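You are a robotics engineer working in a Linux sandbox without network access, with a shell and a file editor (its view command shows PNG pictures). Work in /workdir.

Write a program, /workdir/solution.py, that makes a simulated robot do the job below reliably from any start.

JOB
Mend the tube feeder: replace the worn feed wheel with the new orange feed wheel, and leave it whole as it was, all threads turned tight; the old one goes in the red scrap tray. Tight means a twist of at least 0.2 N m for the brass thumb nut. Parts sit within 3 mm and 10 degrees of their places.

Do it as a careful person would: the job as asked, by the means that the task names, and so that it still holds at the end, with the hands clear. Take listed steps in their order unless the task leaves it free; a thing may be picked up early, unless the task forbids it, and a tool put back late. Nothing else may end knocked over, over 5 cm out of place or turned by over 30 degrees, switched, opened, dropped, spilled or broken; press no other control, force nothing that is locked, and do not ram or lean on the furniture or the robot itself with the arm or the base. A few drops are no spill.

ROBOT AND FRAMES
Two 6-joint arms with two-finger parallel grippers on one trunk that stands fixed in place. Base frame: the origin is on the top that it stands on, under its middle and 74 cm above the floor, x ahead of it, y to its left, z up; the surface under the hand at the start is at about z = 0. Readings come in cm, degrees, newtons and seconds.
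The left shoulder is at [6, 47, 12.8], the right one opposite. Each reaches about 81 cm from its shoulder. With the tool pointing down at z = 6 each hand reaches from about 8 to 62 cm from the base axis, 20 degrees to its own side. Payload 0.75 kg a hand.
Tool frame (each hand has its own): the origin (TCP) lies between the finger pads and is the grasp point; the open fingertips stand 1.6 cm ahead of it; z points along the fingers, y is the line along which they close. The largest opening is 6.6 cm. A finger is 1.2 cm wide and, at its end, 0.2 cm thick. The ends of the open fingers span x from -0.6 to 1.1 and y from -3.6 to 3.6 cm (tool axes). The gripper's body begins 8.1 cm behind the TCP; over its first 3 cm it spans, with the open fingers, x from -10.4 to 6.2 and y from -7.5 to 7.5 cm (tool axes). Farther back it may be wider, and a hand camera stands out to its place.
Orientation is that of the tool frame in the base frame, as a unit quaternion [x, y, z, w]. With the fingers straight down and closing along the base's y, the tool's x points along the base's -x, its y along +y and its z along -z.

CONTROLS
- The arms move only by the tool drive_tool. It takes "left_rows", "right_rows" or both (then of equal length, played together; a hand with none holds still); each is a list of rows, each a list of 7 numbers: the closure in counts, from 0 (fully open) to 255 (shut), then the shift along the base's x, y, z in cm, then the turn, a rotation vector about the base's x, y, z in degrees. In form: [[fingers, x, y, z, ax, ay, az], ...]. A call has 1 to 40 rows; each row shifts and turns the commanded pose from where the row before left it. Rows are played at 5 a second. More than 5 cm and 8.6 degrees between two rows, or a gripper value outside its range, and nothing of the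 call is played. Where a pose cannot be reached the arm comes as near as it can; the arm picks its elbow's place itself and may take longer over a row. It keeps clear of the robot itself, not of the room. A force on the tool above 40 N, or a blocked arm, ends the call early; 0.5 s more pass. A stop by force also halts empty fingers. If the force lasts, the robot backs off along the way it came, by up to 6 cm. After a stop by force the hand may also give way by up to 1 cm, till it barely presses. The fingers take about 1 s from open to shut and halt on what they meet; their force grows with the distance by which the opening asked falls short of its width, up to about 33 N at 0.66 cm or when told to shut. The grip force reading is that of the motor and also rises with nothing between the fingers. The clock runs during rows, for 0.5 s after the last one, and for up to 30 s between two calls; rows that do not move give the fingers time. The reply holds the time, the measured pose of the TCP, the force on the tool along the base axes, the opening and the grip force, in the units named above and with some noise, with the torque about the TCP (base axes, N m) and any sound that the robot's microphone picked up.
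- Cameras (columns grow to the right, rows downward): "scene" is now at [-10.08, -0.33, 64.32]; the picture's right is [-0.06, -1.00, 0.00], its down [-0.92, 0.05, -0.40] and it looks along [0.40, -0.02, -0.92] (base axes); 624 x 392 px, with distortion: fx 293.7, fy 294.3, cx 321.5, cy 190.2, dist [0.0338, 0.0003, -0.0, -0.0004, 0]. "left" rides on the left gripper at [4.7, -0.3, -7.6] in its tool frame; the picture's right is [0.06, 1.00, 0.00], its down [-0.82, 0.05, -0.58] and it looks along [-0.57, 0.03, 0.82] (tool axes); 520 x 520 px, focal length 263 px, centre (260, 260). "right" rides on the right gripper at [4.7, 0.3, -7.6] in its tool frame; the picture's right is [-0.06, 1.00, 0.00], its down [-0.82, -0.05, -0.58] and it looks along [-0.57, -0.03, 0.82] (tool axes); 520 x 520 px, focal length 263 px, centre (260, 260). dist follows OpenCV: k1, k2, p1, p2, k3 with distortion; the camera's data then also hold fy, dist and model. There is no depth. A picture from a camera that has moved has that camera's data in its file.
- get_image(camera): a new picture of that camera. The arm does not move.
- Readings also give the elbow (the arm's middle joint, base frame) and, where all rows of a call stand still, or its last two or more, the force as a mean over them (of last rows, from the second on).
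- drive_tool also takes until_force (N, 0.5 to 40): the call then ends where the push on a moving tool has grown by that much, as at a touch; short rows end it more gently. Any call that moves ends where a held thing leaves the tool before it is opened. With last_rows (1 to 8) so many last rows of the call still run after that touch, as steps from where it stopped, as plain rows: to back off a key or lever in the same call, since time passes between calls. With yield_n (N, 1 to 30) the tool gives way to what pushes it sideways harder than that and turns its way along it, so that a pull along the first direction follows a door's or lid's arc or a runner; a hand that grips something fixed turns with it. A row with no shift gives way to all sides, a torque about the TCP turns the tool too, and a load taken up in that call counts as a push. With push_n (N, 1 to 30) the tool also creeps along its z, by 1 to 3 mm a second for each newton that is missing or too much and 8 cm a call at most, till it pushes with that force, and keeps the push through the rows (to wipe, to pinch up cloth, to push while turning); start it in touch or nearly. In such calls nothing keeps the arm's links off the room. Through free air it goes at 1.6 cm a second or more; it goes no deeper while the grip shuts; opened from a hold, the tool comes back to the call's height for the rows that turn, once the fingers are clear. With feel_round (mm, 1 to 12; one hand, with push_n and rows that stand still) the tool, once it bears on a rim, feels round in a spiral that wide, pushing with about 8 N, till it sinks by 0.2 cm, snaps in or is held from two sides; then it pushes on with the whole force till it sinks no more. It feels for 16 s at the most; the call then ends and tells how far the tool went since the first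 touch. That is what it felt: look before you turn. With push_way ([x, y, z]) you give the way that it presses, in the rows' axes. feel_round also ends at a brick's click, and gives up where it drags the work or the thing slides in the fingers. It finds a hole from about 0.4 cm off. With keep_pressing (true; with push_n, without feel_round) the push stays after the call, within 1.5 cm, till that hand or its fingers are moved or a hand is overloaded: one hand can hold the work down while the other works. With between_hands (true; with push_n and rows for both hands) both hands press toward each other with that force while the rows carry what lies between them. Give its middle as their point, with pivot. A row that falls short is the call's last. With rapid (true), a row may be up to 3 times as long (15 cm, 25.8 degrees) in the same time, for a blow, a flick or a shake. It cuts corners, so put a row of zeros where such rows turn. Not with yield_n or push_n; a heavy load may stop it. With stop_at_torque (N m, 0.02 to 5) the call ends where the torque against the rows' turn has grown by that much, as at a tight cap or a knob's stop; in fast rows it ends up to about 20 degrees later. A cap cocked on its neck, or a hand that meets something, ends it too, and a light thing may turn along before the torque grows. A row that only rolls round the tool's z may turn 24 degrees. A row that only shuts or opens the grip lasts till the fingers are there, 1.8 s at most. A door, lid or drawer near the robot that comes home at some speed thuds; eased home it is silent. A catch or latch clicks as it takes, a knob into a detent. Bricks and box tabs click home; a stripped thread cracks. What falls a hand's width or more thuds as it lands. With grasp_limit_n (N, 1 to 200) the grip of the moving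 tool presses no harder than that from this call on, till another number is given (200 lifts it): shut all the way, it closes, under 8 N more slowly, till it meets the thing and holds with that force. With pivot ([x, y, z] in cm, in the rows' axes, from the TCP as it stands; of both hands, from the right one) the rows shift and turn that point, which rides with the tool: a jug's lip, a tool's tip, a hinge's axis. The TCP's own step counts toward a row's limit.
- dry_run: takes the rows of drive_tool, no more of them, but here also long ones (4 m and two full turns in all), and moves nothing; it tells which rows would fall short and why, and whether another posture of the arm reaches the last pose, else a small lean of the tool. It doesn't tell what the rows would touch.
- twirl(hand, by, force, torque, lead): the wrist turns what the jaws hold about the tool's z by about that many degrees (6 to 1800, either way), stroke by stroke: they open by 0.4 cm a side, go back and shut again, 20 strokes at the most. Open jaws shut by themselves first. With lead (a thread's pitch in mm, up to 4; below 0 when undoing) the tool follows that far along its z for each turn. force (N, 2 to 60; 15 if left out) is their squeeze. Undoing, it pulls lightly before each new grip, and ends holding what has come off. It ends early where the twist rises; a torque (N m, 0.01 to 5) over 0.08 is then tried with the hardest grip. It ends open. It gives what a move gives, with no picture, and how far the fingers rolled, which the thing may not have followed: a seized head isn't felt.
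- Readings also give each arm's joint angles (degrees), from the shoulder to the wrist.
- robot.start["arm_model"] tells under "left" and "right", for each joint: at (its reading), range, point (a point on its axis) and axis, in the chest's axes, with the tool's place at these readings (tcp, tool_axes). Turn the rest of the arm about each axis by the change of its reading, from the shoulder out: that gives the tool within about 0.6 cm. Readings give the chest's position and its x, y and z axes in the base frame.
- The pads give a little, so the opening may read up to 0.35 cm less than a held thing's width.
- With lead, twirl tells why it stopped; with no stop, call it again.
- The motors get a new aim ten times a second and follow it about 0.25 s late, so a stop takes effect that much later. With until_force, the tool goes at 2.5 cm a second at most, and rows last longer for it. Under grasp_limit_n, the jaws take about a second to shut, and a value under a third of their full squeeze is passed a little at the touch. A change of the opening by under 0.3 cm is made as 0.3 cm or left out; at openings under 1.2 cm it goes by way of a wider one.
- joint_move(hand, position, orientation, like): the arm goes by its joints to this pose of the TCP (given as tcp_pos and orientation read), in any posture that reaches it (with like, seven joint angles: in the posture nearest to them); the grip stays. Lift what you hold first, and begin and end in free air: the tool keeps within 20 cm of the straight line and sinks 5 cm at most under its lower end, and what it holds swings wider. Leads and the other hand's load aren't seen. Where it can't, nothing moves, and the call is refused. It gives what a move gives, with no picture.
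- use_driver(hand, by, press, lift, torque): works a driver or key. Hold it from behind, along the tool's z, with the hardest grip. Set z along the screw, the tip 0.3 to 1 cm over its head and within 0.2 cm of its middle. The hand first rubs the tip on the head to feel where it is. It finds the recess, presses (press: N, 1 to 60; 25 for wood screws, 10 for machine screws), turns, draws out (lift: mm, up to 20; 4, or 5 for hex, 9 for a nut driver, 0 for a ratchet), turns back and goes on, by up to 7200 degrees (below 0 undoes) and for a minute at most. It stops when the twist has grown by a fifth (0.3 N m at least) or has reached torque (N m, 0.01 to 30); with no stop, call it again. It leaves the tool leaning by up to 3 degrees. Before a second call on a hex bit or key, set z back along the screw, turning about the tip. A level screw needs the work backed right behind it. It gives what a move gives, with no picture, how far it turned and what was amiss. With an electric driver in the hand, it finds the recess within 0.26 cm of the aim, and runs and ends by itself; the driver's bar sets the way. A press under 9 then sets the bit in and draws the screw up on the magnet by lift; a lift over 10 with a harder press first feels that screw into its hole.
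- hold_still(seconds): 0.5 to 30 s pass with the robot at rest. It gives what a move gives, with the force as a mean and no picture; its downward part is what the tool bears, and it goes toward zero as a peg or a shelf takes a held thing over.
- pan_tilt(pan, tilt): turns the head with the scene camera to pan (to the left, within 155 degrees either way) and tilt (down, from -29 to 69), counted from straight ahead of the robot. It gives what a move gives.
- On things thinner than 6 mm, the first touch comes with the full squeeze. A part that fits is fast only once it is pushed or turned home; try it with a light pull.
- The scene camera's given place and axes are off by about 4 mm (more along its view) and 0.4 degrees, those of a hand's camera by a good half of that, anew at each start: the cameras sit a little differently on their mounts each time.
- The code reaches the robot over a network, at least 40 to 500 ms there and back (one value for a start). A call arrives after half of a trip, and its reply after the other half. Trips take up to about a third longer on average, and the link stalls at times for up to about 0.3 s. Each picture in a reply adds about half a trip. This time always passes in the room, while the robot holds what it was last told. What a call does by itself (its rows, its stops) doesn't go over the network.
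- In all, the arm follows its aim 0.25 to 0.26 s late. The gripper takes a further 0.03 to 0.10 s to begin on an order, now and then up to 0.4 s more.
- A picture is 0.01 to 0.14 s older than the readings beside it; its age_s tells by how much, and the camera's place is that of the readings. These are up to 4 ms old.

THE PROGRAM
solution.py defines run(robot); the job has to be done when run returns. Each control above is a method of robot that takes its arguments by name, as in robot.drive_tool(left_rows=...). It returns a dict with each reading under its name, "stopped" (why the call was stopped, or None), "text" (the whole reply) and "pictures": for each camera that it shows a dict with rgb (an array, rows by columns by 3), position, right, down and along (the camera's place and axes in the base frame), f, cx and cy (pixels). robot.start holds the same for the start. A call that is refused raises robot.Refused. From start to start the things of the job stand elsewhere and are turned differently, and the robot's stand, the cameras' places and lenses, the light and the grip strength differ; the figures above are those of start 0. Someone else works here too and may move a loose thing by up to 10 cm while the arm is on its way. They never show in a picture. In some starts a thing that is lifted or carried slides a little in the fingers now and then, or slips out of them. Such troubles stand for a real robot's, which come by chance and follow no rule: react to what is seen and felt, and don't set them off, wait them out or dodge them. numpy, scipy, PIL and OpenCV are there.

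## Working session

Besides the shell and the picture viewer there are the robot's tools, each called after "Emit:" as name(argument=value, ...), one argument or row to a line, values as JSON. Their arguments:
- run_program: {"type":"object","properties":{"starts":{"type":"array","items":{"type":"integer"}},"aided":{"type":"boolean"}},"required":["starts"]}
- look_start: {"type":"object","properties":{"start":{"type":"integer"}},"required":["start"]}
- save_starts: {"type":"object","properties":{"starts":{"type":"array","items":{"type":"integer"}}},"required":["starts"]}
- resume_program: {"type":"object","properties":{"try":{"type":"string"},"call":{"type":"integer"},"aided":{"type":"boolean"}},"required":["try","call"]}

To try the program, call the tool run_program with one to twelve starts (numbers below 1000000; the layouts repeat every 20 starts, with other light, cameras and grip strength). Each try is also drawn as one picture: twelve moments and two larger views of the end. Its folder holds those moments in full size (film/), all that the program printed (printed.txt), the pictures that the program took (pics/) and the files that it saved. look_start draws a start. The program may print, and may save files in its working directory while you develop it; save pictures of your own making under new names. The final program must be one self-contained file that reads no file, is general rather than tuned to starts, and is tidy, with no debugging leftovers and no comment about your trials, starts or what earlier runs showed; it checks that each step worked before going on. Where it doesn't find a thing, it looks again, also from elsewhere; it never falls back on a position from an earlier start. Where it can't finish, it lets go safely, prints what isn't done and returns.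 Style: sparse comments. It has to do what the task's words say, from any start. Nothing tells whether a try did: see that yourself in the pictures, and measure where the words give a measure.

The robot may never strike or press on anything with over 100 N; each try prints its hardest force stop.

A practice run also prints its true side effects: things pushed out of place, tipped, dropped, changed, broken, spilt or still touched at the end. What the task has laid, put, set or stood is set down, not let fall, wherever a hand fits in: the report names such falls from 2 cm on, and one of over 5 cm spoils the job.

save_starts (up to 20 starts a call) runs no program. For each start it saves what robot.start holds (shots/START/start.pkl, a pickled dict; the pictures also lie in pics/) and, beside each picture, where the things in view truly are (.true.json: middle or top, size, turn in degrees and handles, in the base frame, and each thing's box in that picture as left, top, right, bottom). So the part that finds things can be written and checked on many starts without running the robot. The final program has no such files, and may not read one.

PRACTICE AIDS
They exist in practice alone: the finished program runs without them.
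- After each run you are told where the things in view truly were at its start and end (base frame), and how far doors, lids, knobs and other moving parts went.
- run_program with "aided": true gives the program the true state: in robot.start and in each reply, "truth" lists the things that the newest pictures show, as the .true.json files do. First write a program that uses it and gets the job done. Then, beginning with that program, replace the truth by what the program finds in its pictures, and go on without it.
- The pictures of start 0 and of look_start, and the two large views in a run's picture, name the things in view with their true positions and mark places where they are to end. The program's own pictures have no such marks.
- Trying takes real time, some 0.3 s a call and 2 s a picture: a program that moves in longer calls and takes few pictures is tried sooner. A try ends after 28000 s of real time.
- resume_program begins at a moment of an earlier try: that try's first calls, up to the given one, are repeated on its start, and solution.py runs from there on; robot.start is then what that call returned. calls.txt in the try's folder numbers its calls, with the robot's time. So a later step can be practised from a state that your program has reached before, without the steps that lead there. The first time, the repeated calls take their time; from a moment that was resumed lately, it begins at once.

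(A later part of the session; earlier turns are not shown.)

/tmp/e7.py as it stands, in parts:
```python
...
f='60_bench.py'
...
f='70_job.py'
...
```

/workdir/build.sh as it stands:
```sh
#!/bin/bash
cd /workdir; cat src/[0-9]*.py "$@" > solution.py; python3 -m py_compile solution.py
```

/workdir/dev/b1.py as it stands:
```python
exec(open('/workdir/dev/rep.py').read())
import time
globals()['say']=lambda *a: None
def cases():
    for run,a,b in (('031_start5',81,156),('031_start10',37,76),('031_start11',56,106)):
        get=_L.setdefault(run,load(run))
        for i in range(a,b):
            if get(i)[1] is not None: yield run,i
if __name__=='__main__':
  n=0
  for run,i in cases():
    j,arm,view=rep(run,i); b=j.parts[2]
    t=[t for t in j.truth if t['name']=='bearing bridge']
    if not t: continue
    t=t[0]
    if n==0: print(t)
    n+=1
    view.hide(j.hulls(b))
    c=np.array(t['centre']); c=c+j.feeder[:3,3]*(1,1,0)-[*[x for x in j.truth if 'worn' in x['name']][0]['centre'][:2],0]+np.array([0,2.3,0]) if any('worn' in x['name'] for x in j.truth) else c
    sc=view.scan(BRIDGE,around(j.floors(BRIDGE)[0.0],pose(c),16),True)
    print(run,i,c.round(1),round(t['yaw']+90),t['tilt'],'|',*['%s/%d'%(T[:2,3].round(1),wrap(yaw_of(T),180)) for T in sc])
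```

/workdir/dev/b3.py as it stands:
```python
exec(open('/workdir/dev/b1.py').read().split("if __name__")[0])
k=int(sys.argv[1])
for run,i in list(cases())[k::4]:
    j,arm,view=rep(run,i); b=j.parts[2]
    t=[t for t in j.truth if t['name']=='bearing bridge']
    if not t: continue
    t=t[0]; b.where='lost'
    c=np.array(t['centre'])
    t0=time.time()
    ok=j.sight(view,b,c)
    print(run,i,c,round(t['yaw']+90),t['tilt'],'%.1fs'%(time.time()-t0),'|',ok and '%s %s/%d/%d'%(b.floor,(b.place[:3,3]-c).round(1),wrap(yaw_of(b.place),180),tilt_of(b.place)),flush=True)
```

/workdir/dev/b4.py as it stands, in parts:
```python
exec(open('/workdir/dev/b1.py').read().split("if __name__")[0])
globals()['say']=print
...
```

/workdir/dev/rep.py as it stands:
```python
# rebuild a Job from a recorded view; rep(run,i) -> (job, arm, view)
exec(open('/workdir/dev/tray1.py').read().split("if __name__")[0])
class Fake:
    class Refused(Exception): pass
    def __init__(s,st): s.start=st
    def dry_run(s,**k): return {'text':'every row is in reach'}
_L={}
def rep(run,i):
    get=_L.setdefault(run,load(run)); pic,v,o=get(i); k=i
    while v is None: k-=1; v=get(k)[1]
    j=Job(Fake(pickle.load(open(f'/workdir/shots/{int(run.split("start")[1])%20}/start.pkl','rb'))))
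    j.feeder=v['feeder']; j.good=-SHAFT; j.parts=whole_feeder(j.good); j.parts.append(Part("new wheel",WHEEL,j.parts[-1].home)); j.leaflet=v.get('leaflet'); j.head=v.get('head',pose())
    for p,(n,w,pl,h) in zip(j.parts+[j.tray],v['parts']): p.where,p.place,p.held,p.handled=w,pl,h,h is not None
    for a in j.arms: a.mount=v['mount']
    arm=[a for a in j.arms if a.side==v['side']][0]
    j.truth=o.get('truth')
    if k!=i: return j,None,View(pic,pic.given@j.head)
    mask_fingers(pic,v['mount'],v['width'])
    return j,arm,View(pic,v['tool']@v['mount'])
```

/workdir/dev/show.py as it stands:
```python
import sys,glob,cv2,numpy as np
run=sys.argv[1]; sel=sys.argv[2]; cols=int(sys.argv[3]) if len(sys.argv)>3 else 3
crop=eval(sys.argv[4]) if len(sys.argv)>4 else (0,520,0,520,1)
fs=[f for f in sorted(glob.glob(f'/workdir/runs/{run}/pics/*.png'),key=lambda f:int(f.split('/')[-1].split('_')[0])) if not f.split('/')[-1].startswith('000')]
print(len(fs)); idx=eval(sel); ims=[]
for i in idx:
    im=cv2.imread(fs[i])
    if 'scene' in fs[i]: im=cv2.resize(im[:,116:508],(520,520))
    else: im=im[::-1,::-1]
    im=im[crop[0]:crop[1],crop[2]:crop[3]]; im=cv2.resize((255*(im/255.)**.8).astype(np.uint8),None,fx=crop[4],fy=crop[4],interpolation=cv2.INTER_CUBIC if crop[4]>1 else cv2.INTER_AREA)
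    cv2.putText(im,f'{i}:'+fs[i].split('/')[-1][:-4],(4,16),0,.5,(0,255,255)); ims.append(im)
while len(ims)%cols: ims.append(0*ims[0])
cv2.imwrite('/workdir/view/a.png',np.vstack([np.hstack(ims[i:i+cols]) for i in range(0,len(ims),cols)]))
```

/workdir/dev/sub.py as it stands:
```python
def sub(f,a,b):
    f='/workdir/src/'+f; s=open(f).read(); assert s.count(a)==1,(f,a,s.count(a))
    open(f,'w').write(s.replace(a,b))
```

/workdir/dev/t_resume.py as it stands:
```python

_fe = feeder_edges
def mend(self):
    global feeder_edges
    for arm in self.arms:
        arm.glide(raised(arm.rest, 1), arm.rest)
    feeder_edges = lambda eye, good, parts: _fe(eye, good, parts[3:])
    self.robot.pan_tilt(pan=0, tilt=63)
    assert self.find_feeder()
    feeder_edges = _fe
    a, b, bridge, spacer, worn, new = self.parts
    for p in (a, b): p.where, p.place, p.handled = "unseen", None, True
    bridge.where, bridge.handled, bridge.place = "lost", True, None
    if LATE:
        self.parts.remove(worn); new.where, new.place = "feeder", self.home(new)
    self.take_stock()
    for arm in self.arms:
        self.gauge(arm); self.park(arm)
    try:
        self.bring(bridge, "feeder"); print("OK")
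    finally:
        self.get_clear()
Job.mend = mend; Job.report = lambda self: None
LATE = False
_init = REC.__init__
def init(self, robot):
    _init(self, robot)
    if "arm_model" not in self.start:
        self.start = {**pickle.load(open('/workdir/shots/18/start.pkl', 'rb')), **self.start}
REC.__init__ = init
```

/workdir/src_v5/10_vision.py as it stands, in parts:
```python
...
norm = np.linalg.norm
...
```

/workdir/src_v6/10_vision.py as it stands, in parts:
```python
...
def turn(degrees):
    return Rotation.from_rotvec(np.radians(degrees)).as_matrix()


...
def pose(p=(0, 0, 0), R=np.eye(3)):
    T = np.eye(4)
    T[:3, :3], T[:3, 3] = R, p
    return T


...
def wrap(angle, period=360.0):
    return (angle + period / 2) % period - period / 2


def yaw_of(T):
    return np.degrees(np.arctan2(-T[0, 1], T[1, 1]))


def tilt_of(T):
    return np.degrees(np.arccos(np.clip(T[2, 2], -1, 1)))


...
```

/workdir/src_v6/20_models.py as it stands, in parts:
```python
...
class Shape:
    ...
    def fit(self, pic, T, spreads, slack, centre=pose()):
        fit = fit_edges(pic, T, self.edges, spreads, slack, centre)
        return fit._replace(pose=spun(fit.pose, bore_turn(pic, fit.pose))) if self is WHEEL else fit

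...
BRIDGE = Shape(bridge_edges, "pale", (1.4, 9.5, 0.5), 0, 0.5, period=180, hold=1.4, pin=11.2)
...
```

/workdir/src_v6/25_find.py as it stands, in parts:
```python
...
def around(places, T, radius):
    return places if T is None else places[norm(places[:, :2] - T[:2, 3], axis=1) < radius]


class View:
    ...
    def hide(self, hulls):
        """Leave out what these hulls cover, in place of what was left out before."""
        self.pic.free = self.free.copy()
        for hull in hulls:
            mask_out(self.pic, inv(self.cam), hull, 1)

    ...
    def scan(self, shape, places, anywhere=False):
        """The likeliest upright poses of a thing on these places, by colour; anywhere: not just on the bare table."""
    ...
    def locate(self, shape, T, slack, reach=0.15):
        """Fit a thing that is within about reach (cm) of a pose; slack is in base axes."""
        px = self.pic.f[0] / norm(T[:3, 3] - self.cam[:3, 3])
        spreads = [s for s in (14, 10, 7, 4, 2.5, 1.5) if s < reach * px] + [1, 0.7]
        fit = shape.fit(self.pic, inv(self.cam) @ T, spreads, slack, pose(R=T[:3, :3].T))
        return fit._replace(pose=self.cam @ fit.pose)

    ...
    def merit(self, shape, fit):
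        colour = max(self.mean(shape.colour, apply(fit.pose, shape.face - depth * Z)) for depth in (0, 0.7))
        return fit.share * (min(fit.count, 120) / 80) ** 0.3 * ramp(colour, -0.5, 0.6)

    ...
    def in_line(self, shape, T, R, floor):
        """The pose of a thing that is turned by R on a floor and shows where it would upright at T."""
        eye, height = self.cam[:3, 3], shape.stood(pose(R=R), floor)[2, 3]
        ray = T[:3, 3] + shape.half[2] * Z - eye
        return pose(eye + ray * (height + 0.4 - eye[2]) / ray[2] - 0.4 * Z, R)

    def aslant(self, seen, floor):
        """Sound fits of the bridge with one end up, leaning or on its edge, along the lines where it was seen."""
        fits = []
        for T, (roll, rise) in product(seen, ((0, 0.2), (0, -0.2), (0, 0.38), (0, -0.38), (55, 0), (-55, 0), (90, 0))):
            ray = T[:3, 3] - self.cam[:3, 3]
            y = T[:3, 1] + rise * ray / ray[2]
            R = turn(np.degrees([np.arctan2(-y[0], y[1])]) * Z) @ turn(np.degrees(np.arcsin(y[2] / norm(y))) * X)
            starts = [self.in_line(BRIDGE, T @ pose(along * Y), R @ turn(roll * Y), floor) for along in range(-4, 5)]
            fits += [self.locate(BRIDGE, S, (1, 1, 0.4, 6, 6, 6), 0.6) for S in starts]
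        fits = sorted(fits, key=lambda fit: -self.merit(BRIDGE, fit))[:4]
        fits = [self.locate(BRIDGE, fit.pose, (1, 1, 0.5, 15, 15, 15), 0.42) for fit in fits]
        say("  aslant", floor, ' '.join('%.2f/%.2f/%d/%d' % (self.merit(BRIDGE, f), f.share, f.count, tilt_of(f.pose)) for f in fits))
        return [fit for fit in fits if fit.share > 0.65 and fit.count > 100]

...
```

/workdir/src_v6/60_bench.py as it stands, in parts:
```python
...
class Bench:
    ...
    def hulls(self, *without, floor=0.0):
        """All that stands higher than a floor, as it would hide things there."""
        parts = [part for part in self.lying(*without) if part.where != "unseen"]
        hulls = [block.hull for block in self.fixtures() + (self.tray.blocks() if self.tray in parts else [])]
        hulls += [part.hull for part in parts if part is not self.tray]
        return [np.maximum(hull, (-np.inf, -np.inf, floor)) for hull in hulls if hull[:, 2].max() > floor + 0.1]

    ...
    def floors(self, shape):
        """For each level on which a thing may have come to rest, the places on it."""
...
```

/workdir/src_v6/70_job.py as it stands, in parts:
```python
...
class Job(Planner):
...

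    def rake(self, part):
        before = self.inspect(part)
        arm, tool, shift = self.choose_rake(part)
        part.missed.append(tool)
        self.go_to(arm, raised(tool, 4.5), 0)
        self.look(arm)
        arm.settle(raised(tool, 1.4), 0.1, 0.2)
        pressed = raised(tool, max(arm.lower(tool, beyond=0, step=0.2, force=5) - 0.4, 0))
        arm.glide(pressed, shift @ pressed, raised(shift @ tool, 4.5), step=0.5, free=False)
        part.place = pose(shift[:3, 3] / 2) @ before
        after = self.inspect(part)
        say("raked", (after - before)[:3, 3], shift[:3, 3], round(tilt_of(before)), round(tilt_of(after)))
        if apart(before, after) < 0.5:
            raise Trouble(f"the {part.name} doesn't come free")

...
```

```bash
cd /workdir && sed -n '960,1135p' runs/038_start8/log.txt | grep -v "look\|find \|stock\|fallen\|aslant\|  on pin" | cut -c1-250 | head -70; echo; grep "DROP\|SAMPLE\|sightings\|note bridge" runs/038_start8/log.txt | cut -c1-120 | head -60
```

```text
[533 p111]   lower -0.5 -0.05 7.1 [-0.01 -0.01]
[533 p111] seat bridge (0, 0) -0.05
[534 p112] held bridge 0.76 142 [0.29 0.02 1.23] change [-0.01 -0.   -0.    0.17  0.34 -0.03] 2.73
[534 p112] seated? [ 0.   -0.02 -0.06 -0.12  0.09 -0.36]
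[538 p113] check bridge 0.78 163 [ 0.02 -0.04 -0.05  0.03  0.1  -0.06]
[538 p113] SAMPLE [11.  15.1  5.5] ok 107 s 
[538 p113] ==== bring bridge feeder -> table robot 821s real 1233s
[539 p113] travel left [20. 35. 26.] 0 via [17.3  4.2 26. ] [20. 35. 26.]
[542 p114] grasp bridge left 0.1 yaw -90 lean 0 tool lean 0
[544 p114] travel left [17.21  4.37 14.1 ] -90 via [19.8 35.2 26.6] [17.2  4.4 26.6]
[546 p115] spot bridge 0.78 166 [ 0.02 -0.06 -0.08 -0.17  0.1  -0.26]
[550 p116] spot bridge 0.8 167 [ 0.02 -0.05 -0.07 -0.1   0.08 -0.26]
[552 p117] spot bridge 0.79 162 [ 0.01 -0.02 -0.04 -0.07  0.06 -0.36]
[560 p117] drive_tool STOPPED stopped in row 6 (left hand): the held thing left the tool; the commanded pose is now the measured one
[560 p117] TROUBLE it slipped out of the fingers O[14.3,23.4,1.0]/-117/0 O[18.0,2.7,6.6]/-90/0 B[18.0,5.0,9.8]/-90/180 N[6.9,16.4,1.0]/-30/0 N[29.6,-9.8,1.0]/-26/0 W[18.0,7.3,6.6]/-90/0 T[20.0,-22.0,1.5]/-90/0
[560 p117] ==== bring bridge hand -> table robot 850s real 1269s
[562 p117] travel left [20. 35. 26.] 0 via [17.3  4.4 26. ] [20. 35. 26.]
[565 p119] sightings [(np.float64(1.16), None), (np.float64(1.16), None), (np.float64(1.15), None)]
[565 p119] search bridge [17.25  4.65  9.78] O[14.3,23.4,1.0]/-117/0 O[18.0,2.7,6.6]/-90/0 B[18.0,5.0,9.8]/-90/180 N[6.9,16.4,1.0]/-30/0 N[29.6,-9.8,1.0]/-26/0 W[18.0,7.3,6.6]/-90/0 T[20.0,-22.0,1.5]/-90/0
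[568 p119] travel left [17.25  8.25 18.78] -90 via [19.9 35.3 26.3] [17.2  8.3 26.3]
[570 p120] sightings [(np.float64(0.54), 5.0), (np.float64(0.94), None), (np.float64(0.94), None), (np.float64(0.7), None), (np.float64(0.54), None)]
[571 p120] grasp bridge left 0.1 yaw -90 lean 0 tool lean 0
[573 p120] travel left [17.24  4.38 14.11] -90 via [16.9  8.3 18.3] [17.2  4.4 18.3]
[575 p121] spot bridge 0.77 161 [ 0.03 -0.02 -0.04 -0.02  0.06 -0.48]
[578 p122] spot bridge 0.76 160 [ 0.03 -0.05 -0.11 -0.2   0.07 -0.4 ]
[580 p123] spot bridge 0.79 161 [ 0.03 -0.02 -0.08 -0.21  0.04 -0.43]
[584 p124] held bridge 0.76 144 [0.15 0.01 1.33] change [-0.04  0.01 -0.09 -0.4  -0.55  0.02] 2.73
[585 p124] lay spot bridge 2.5 [28.  20.   0.5] tilt 0 yaw -60 lean 1
[586 p124] travel left [28.08 19.85  6.33] -60 via [17.2  4.5 14.8] [25.3 15.9 14.8] [25.3 15.9  6.3] [28.1 19.9  6.3]
[587 p124] drive_tool STOPPED stopped in row 15 (left hand): the held thing left the tool; the commanded pose is now the measured one
[587 p124] TROUBLE it slipped out of the fingers O[14.3,23.4,1.0]/-117/0 S[18.0,7.3,8.4]/-90/0 O[18.0,2.7,6.6]/-90/0 B[18.0,5.1,12.6]/-90/180 N[6.9,16.4,1.0]/-30/0 N[29.6,-9.8,1.0]/-26/0 W[18.0,7.3,6.6]/-90/0 T[20.0,-22.0,1.5]/-90/0
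[587 p124] ==== bring bridge hand -> table robot 900s real 1349s
[589 p124] travel left [20. 35. 26.] 0 via [25.6 16.1 26. ] [20. 35. 26.]
[592 p126] sightings [(np.float64(1.06), 0.0), (np.float64(0.52), 5.0), (np.float64(0.66), None), (np.float64(0.67), None), (np.float64(0.64), None), (np.float64(0.6), None)]
[592 p126] search bridge [25.42 16.19  0.48] O[14.3,23.4,1.0]/-117/0 S[18.0,7.3,8.4]/-90/0 O[18.0,2.7,6.6]/-90/0 S[18.0,2.7,8.4]/-90/0 B[26.2,16.6,0.5]/-91/180 N[6.9,16.4,1.0]/-30/0 N[29.6,-9.8,1.0]/-26/0 W[18.0,7.3,6.6]/-90/0 T[20.0,-22.0,1.5]/-90/0
[595 p126] travel left [23.62 19.31  9.48] -60 via [19.6 35.4 26.1] [23.6 19.3 26.1]
[597 p127] sightings [(np.float64(0.93), 0.0)]
[597 p127] note bridge table 0.0 [25.37 16.21  0.67] -1 0
[597 p127] ==== bring bridge table -> feeder robot 918s real 1381s
[598 p127] travel left [20. 35. 26.] 0 via [23.2 19.4 26. ] [20. 35. 26.]
[601 p128] grasp bridge left 8.9 yaw -91 lean 20 tool lean 20
[603 p128] travel left [25.43 16.49  6.59] -91 via [20.  35.1 26.1] [25.4 16.5 26.1]

[169 p24] sightings [(np.float64(0.82), 0.0)]
[174 p25] sightings [(np.float64(0.84), 0.0)]
[195 p30] DROP [ 8.2 11.6 13.5]
[201 p32] sightings [(np.float64(1.06), 0.0), (np.float64(0.67), None), (np.float64(0.69), None), (np.float64(0.55), Non
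[206 p33] sightings [(np.float64(0.93), 0.0)]
[206 p33] note bridge table 0.0 [26.82 11.8   0.57] 18 0
[214 p35] note bridge table 0.0 [26.85 11.81  0.46] 18 0
[217 p36] note bridge table 0.0 [26.85 11.84  0.42] 18 0
[219 p37] note bridge table 0.0 [26.88 11.83  0.51] 18 0
[249 p43] SAMPLE [ 8.2 11.6 13.5] ok 104 s 
[282 p51] note bridge table 0.0 [28.16 19.93  0.54] 30 0
[290 p53] note bridge table 0.0 [28.21 19.96  0.6 ] 30 0
[294 p54] note bridge table 0.0 [28.2  19.98  0.58] 30 0
[296 p55] note bridge table 0.0 [28.17 19.95  0.61] 30 0
[303 p56] DROP [ 4.1  5.7 13.5]
[309 p58] sightings [(np.float64(1.06), 0.0), (np.float64(0.54), 5.0), (np.float64(0.68), None), (np.float64(0.69), None
[314 p59] sightings [(np.float64(0.95), 0.0)]
[314 p59] note bridge table 0.0 [27.93 16.35  0.61] -14 0
[319 p60] note bridge table 0.0 [27.89 16.25  0.69] -14 0
[321 p61] note bridge table 0.0 [27.93 16.25  0.74] -14 0
[323 p62] note bridge table 0.0 [27.93 16.23  0.71] -14 0
[351 p68] SAMPLE [ 4.1  5.7 13.5] ok 139 s 
[371 p73] DROP [ 8.  11.2 11.3]
[377 p75] sightings [(np.float64(1.05), 0.0), (np.float64(0.93), 5.0), (np.float64(0.61), None), (np.float64(0.63), None
[382 p76] sightings [(np.float64(0.95), 0.0), (np.float64(0.49), 5.0)]
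[382 p76] note bridge table 0.0 [24.24 14.85  0.57] 0 0
[390 p78] note bridge table 0.0 [24.24 14.9   0.6 ] 0 0
[394 p79] note bridge table 0.0 [24.22 14.9   0.64] 0 0
[396 p80] note bridge table 0.0 [24.26 14.92  0.63] 0 0
[415 p84] note bridge table 0.0 [28.19 21.88  0.61] 15 0
[423 p86] note bridge table 0.0 [28.18 21.81  0.63] 15 0
[426 p87] note bridge table 0.0 [28.18 21.83  0.59] 15 0
[428 p88] note bridge table 0.0 [28.18 21.78  0.69] 15 0
[463 p95] SAMPLE [ 8.  11.2 11.3] ok 154 s 
[485 p100] DROP [11.  15.1  5.5]
[491 p102] sightings [(np.float64(1.07), 0.0), (np.float64(0.67), None), (np.float64(0.7), None), (np.float64(0.54), Non
[496 p103] sightings [(np.float64(0.96), 0.0)]
[496 p103] note bridge table 0.0 [27.39 18.76  0.56] 21 0
[504 p105] note bridge table 0.0 [27.4  18.71  0.56] 21 0
[507 p106] note bridge table 0.0 [27.4  18.72  0.56] 21 0
[511 p107] note bridge table 0.0 [27.36 18.77  0.55] 21 0
[538 p113] SAMPLE [11.  15.1  5.5] ok 107 s 
[565 p119] sightings [(np.float64(1.16), None), (np.float64(1.16), None), (np.float64(1.15), None)]
[570 p120] sightings [(np.float64(0.54), 5.0), (np.float64(0.94), None), (np.float64(0.94), None), (np.float64(0.7), Non
[592 p126] sightings [(np.float64(1.06), 0.0), (np.float64(0.52), 5.0), (np.float64(0.66), None), (np.float64(0.67), Non
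[597 p127] sightings [(np.float64(0.93), 0.0)]
[597 p127] note bridge table 0.0 [25.37 16.21  0.67] -1 0
[605 p129] note bridge table 0.0 [25.48 16.27  0.61] -1 0
[609 p130] note bridge table 0.0 [25.49 16.26  0.61] -1 0
[612 p131] note bridge table 0.0 [25.51 16.32  0.63] -1 0
[624 p132] DROP [ 0.8  2.1 13.4]
[630 p134] sightings [(np.float64(1.07), 0.0), (np.float64(0.94), 5.0), (np.float64(0.67), None), (np.float64(0.68), Non
[635 p135] sightings [(np.float64(0.96), 0.0), (np.float64(0.49), 5.0)]
[635 p135] note bridge table 0.0 [25.15 13.89  0.58] 28 0
[640 p136] note bridge table 0.0 [25.24 13.89  0.53] 28 0
[645 p137] note bridge table 0.0 [25.21 13.96  0.49] 28 0
[647 p138] note bridge table 0.0 [25.23 13.89  0.58] 28 0
[667 p142] note bridge table 0.0 [28.24 19.91  0.63] 30 0
[675 p144] note bridge table 0.0 [28.24 19.96  0.71] 30 0
[680 p145] note bridge table 0.0 [28.22 19.99  0.72] 30 0
```

```bash
cd /workdir && python3 dev/show.py 038_start6 "[70,72,73,76,82,83,87,88]" 4 "(0,520,0,520,0.75)"
```

```text
102
```

View /workdir/view/a.png

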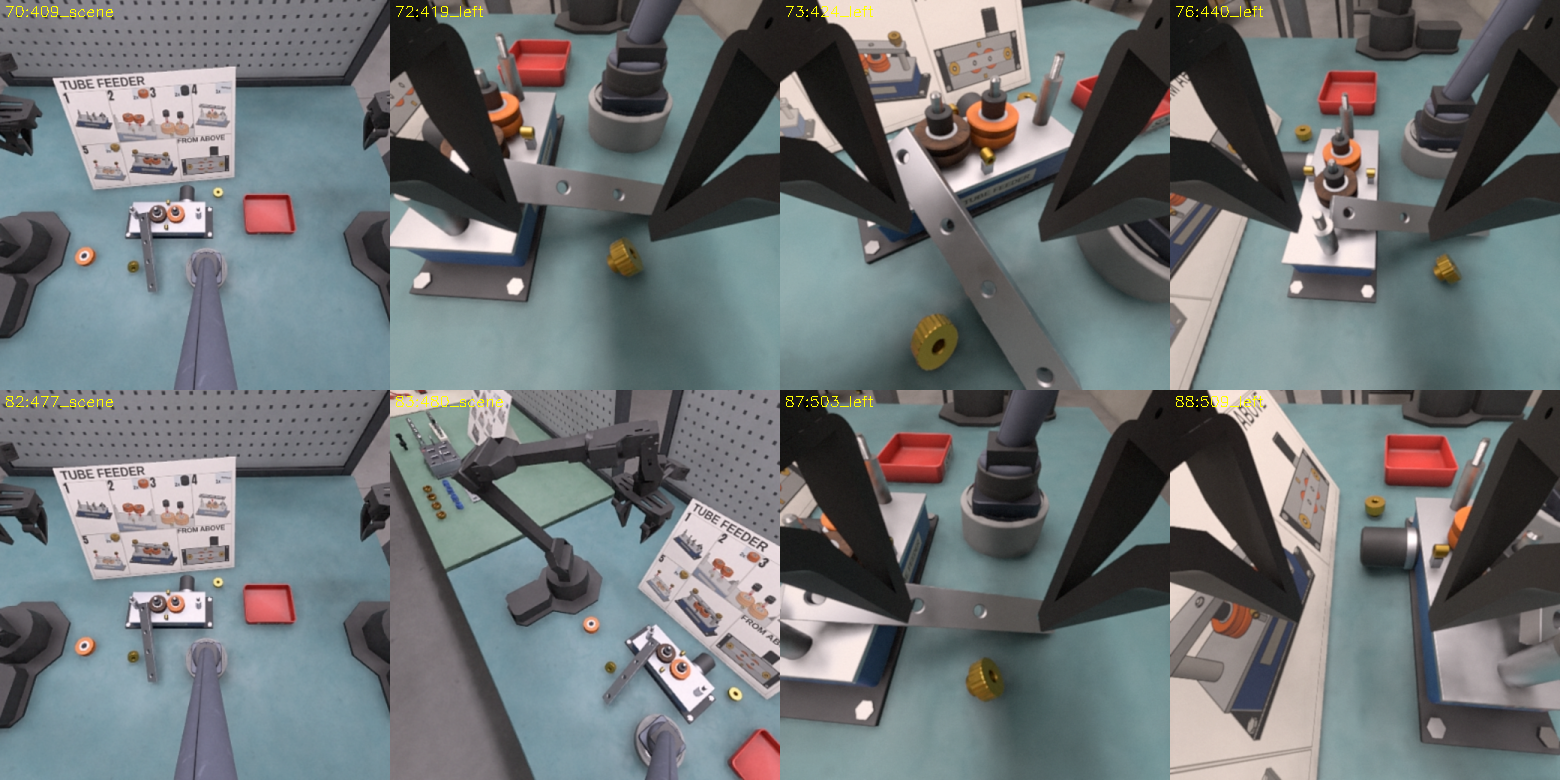

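```bash
cd /workdir && cat > dev/b5.py <<'E'
exec(open('/workdir/dev/b1.py').read().split("if __name__")[0])
def aslant(self, seen, floor):
    fits = []
    for T, (roll, rise) in product(seen, ((0, 0.2), (0, -0.2), (0, 0.42), (0, -0.42), (55, 0), (-55, 0), (90, 0))):
        ray = T[:3, 3] - self.cam[:3, 3]
        y = T[:3, 1] + rise * ray / ray[2]
        R = turn(np.degrees([np.arctan2(-y[0], y[1])]) * Z) @ turn(np.degrees(np.arcsin(y[2] / norm(y))) * X)
        starts = [self.in_line(BRIDGE, T @ pose(along * Y), R @ turn(roll * Y), floor) for along in range(-4, 5)]
        fits += [self.locate(BRIDGE, S, (1, 1, 0.4, 6, 6, 6), 0.6) for S in starts]
    fits = sorted(fits, key=lambda fit: -self.merit(BRIDGE, fit)*fit.count)[:4]
    fits = [self.locate(BRIDGE, fit.pose, (1, 1, 0.5, 15, 15, 15), 0.42) for fit in fits]
    return fits
run='038_start6'
for i in eval(sys.argv[1]):
    j,arm,view=rep(run,i); b=j.parts[2]; b.where='lost'; c=np.array([4.5,13.7,4.4])
    for mode in (0,1):
        view.hide(j.hulls(b,floor=0))
        seen=view.scan(BRIDGE,around(j.floors(BRIDGE)[0.0],pose(c),16),True)
        if mode: view.hide(j.hulls(b,floor=5))
        fits=aslant(view,seen,0)
        print(i,mode,*['%.2f %.2f %d %s/%d/%d |'%(view.merit(BRIDGE,f),f.share,f.count,(f.pose[:3,3]-c).round(1),wrap(yaw_of(f.pose),180),tilt_of(f.pose)) for f in fits[:3]],flush=True)
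E
(python3 dev/b5.py "[70,72,73,76]" > /tmp/o0 &  python3 dev/b5.py "[82,87,89,90]" > /tmp/o1; wait); cat /tmp/o0 /tmp/o1
```

```text
70 0 0.60 0.58 140 [ 0.2  0.9 -3. ]/-78/47 | 0.49 0.59 148 [-0.7  1.  -3. ]/-76/61 | 0.56 0.57 144 [-0.8  0.6 -3. ]/-75/39 |
70 1 0.68 0.64 225 [ 0.3  0.8 -3. ]/-76/40 | 0.59 0.58 192 [ 1.3  1.5 -3. ]/-75/61 | 0.61 0.61 208 [ 1.2  1.  -2.8]/-76/40 |
72 0 0.07 0.24 18 [ 3.8  0.6 -1.8]/-45/12 | 0.09 0.18 22 [ 3.7 -1.7  1.1]/45/28 | 0.10 0.14 28 [ 3.3  0.8 -0.9]/-25/31 |
72 1 0.10 0.13 36 [ 3.9 -4.4 -3. ]/35/64 | 0.12 0.19 34 [ 3.4 -1.6  1.2]/40/24 | 0.11 0.16 31 [ 3.1 -2.7 -2. ]/42/11 |
73 0
73 1
76 0
76 1
82 0 0.57 0.58 145 [-0.8  0.6 -2.9]/-75/39 | 0.58 0.56 134 [ 0.2  0.9 -2.9]/-78/48 | 0.60 0.57 122 [ 1.2  1.  -2.9]/-76/39 |
82 1 0.70 0.63 225 [ 0.2  0.8 -3. ]/-76/39 | 0.64 0.61 208 [ 1.2  1.  -2.8]/-77/39 | 0.58 0.57 208 [-0.7  0.6 -2.9]/-76/39 |
87 0 0.51 0.69 80 [-0.2  0.3  0.4]/-81/21 | 0.51 0.69 80 [-0.2  0.3  0.3]/-82/20 | 0.52 0.69 80 [-0.2  0.3  0.4]/-81/21 |
87 1 0.72 0.70 112 [-0.2  0.2  0.2]/-80/26 | 0.72 0.70 112 [-0.2  0.1  0.2]/-80/27 | 0.71 0.70 111 [-0.3  0.2  0.2]/-80/25 |
89 0 0.04 0.11 13 [-4.4  0.6 -1.2]/31/14 | 0.03 0.08 13 [-5.5  1.2 -2.4]/39/12 | 0.03 0.08 16 [-6.4  3.  -1.2]/38/19 |
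89 1 0.05 0.13 16 [-4.4  0.7 -1.2]/32/17 | 0.03 0.08 13 [-5.5  1.2 -2.4]/39/12 | 0.03 0.08 16 [-6.4  3.  -1.2]/38/19 |
90 0
90 1
```

```bash
cd /workdir && python3 - <<'E'
exec(open('/workdir/dev/sub.py').read())
sub('25_find.py','''        fits = sorted(fits, key=lambda fit: -self.merit(BRIDGE, fit))[:4]
''','''        fits = sorted(fits, key=lambda fit: -self.merit(BRIDGE, fit) * min(fit.count, 100))[:4]
''')
sub('25_find.py','''            R = turn(np.degrees([np.arctan2(-y[0], y[1])]) * Z) @ turn(np.degrees(np.arcsin(y[2] / norm(y))) * X)
            starts = [self.in_line(BRIDGE, T @ pose(along * Y), R @ turn(roll * Y), floor) for along in range(-4, 5)]
''','''            yaw, pitch = np.degrees([np.arctan2(-y[0], y[1]), np.arcsin(y[2] / norm(y))])
            R = turn(yaw * Z) @ turn(pitch * X) @ turn(roll * Y)
            starts = [self.in_line(BRIDGE, T @ pose(along * Y), R, floor) for along in range(-4, 5)]
''')
sub('70_job.py','''    def rake(self, part):
''','''    def rake(self, part):
        """Draw a part out of a corner with the shut fingertips."""
''')
E
python3 dev/final.py /workdir/final_v6.py; awk 'length>120{print FILENAME": "FNR": "$0}' final_v6.py; python3 -m py_compile final_v6.py; grep -n "#" final_v6.py; python3 dev/b3.py 2 2>&1 | grep -v False | head -12
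```

```text
unused local tray_edges eye
unused local leaflet_edges eye
2033 lines; over 120: 0 over 130: 0 longest 120
89:# ---------------------------------------------------------------- pictures and edge fitting
298:# ---------------------------------------------------------------- shapes (cm)
338:# The feeder's frame: origin on the table under its middle, y along the bridge, the motor toward +x.
451:# The leaflet's frame: origin in the middle of its lower edge, y along that edge; it leans toward +x.
464:# How well a pixel suits a thing, from its log colour against the table's: redder, yellower, lighter.
556:# ---------------------------------------------------------------- finding things on the table
722:# ---------------------------------------------------------------- arm geometry
759:# ---------------------------------------------------------------- one arm
1006:# ---------------------------------------------------------------- room to move
1107:# ---------------------------------------------------------------- what is where
1319:# ---------------------------------------------------------------- choosing grasps, spots and ways
1372:    if shape is BRIDGE and shape.span(held) < shape.width:  # held by its faces: set down aslant, it tips flat
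1600:# ---------------------------------------------------------------- the job
1714:    # ------------------------------------------------------------ searching
1765:    # ------------------------------------------------------------ taking
1841:    # ------------------------------------------------------------ putting
031_start5 84 [ 18.3 -13.1   1.5] 11 60 7.5s | 0.0 [-0.9 -0.3  0.2]/10/89
031_start5 112 [ 18.3 -13.1   1.5] 11 60 5.0s | 0.0 [-0.7 -0.3 -0. ]/11/89
031_start5 128 [ 18.3 -13.1   1.5] 11 60 8.1s | 0.0 [-0.7 -0.3  0. ]/11/89
031_start5 136 [ 18.3 -13.1   1.5] 11 60 7.9s | 0.0 [-0.7 -0.3 -0. ]/11/89
031_start5 154 [ 18.3 -13.1   1.5] 11 60 8.1s | 5.0 [12.9  9.7  4. ]/0/0
031_start10 40 [36.4  0.7  3.3] -22 18 7.0s | 0.0 [-0.2  1.6  1.2]/-23/18
031_start10 46 [36.4  0.7  3.3] -22 18 3.8s | 0.0 [ 2.  -0.2 -2.3]/-22/33
031_start10 69 [36.5  0.9  3.3] -22 18 6.0s | 0.0 [0.4 0.2 0.2]/-22/17
031_start11 57 [5.7 5.8 1.4] 8 90 8.9s | 0.0 [ 0.5 -0.3 -0.1]/9/89
031_start11 72 [5.7 5.8 1.4] 8 90 13.8s | 0.0 [ 0.5 -0.6 -0.2]/8/89
031_start11 77 [5.7 5.8 1.4] 8 90 4.9s | 0.0 [ 0.4 -0.3  0.1]/8/89
031_start11 81 [5.7 5.8 1.4] 8 90 8.1s | 5.0 [2.4 1.5 6.4]/13/13
```

```bash
cd /workdir && rm -rf src_v6 && cp -r src src_v6 && ./build.sh dev/rec.py dev/t_resume.py
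```

```text
(no output)
```

Emit:
resume_program(
  try="031_start5",
  call=422,
  aided=true,
)

```text
start 5: the program ran to its end; ended at 1136 s after 240 calls; force stops 0; side effects: none; picture: runs/039_start5/film.png
truly, at the start (base frame, cm): orange feed wheel middle [16.9, 3.9, 1.0], turned 175.0 degrees; orange feed wheel middle [28.0, -7.3, 6.6], turned -90.0 degrees; bearing bridge middle [28.0, -5.0, 9.8], turned -90.0 degrees; brass thumb nut middle [28.0, 3.0, 11.3], turned -90.0 degrees; brass thumb nut middle [28.0, -13.0, 11.3], turned -90.0 degrees; worn feed wheel middle [28.0, -2.7, 6.6], turned -90.0 degrees; scrap top [30.0, -32.0, 0.4], turned -90.0 degrees; red scrap tray middle [30.0, -32.0, 1.5], turned -90.0 degrees; leaflet middle [54.8, -18.7, 13.3], turned -91.0 degrees
truly, at the end (base frame, cm): orange feed wheel middle [16.9, 3.9, 1.0], turned 175.0 degrees; black spacer middle [28.0, -2.7, 8.4], turned -90.0 degrees; orange feed wheel middle [28.0, -7.3, 6.6], turned -90.0 degrees; black spacer middle [28.0, -7.3, 8.4], turned -90.0 degrees; bearing bridge middle [28.0, -5.0, 9.8], turned -90.0 degrees; brass thumb nut middle [28.1, 14.1, 1.0], turned 8.0 degrees; brass thumb nut middle [15.8, -13.9, 1.0], turned 3.0 degrees; worn feed wheel middle [28.0, -2.7, 6.6], turned -90.0 degrees; scrap top [30.0, -32.0, 0.4], turned -90.0 degrees; red scrap tray middle [30.0, -32.0, 1.5], turned -90.0 degrees; leaflet middle [54.8, -18.7, 13.3], turned -91.0 degrees
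Trying the bridge again: the bridge isn't as it was seen.
Trying the bridge again: the bridge isn't where it was seen.
Trying the bridge again: the bridge isn't where it was seen.
Trying the bridge again: the bridge isn't where it was seen.
OK
```

```bash
cd /workdir && cp final_v6.py solution.py; r=$(ls runs | tail -1); echo $r; grep "note\|grasp\|rake\|TROUBLE\|lay spot\|STOPPED\|check" runs/$r/log.txt | cut -c1-150 | head -40
```

```text
039_start5
[30 p10] note bridge astray 0.0 [ 17.71 -13.93   1.02] 8 90
[31 p10] grasp bridge right 45.0 yaw 98 lean 90 tool lean 20
[35 p11] note bridge astray 0.0 [ 18.32 -13.14   1.37] 11 90
[40 p12] note bridge astray 0.0 [ 17.22 -12.5    0.84] 11 90
[40 p12] TROUBLE the bridge isn't as it was seen O[16.9,3.9,1.0]/175/0 S[28.0,-2.7,8.4]/-90/0 O[28.0,-7.3,6.6]/-90/0 S[28.0,-7.3,8.4]/-90/0 B[18.3,-13
[49 p15] note bridge astray 0.0 [ 17.06 -13.     2.54] 9 90
[50 p15] grasp bridge right 34.1 yaw 99 lean 90 tool lean 0
[54 p16] note bridge astray 0.0 [ 17.57 -13.45   1.35] 11 90
[58 p17] note bridge astray 0.0 [ 17.47 -13.07   1.27] 11 90
[61 p18] TROUBLE the bridge isn't where it was seen O[16.9,3.9,1.0]/175/0 S[28.0,-2.7,8.4]/-90/0 O[28.0,-7.3,6.6]/-90/0 S[28.0,-7.3,8.4]/-90/0 B[18.3,
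[70 p21] note bridge astray 5.0 [24.38 -6.55  5.53] 0 0
[75 p22] TROUBLE the bridge isn't where it was seen O[16.9,3.9,1.0]/175/0 S[28.0,-2.7,8.4]/-90/0 O[28.0,-7.3,6.6]/-90/0 S[28.0,-7.3,8.4]/-90/0 B[18.3,
[84 p25] note bridge astray 0.0 [ 16.91 -11.15   1.51] 11 90
[85 p25] grasp bridge right 39.9 yaw 101 lean 90 tool lean 0
[89 p26] note bridge astray 0.0 [ 17.54 -13.42   1.45] 11 90
[90 p26] grasp bridge right 42.2 yaw 101 lean 90 tool lean 0
[94 p27] note bridge astray 0.0 [ 17.49 -13.1    1.22] 11 90
[96 p28] note bridge astray 0.0 [ 17.55 -13.44   1.24] 11 90
[98 p29] TROUBLE the bridge isn't where it was seen O[16.9,3.9,1.0]/175/0 S[28.0,-2.7,8.4]/-90/0 O[28.0,-7.3,6.6]/-90/0 S[28.0,-7.3,8.4]/-90/0 B[18.3,
[107 p32] note bridge astray 0.0 [ 16.93 -11.17   1.89] 11 90
[108 p32] grasp bridge right 40.1 yaw 101 lean 90 tool lean 0
[112 p33] note bridge astray 0.0 [ 17.33 -12.54   0.43] 11 90
[114 p33] grasp bridge right 42.7 yaw 101 lean 90 tool lean 20
[118 p34] note bridge astray 0.0 [ 17.53 -13.16   1.08] 11 90
[121 p35] note bridge astray 0.0 [ 17.56 -13.42   1.42] 11 90
[124 p36] note bridge astray 0.0 [ 17.5 -13.    1. ] 11 90
[132 p37] lay spot bridge 8.0 [ 10.   -20.     1.39] tilt 50 yaw 119 lean 43
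[147 p40] note bridge astray 0.0 [ 10.96 -19.69   1.64] 30 90
[151 p41] grasp bridge right 34.2 yaw 120 lean 90 tool lean 0
[155 p42] note bridge astray 0.0 [ 10.85 -19.25   1.18] 29 90
[157 p43] note bridge astray 0.0 [ 10.85 -19.16   1.15] 29 90
[160 p44] note bridge astray 0.0 [ 10.96 -19.28   1.18] 30 90
[166 p45] lay spot bridge 6.8 [  8.   -20.     1.39] tilt 50 yaw 120 lean 40
[179 p48] note bridge table 0.0 [  7.62 -21.02   0.73] 31 0
[183 p49] grasp bridge right 0.2 yaw 120 lean 0 tool lean 0
[187 p50] note bridge table 0.0 [  6.58 -15.51   0.76] 30 0
[188 p50] grasp bridge right 0.2 yaw 120 lean 0 tool lean 0
[192 p51] note bridge table 0.0 [  6.22 -13.88   0.63] 30 0
[193 p51] grasp bridge right 2.0 yaw 120 lean 0 tool lean 0
[197 p52] note bridge table 0.0 [  6.16 -13.82   0.6 ] 30 0
```

```bash
cd /workdir && cmp final_v6.py solution.py && echo same
```

```text
same
```

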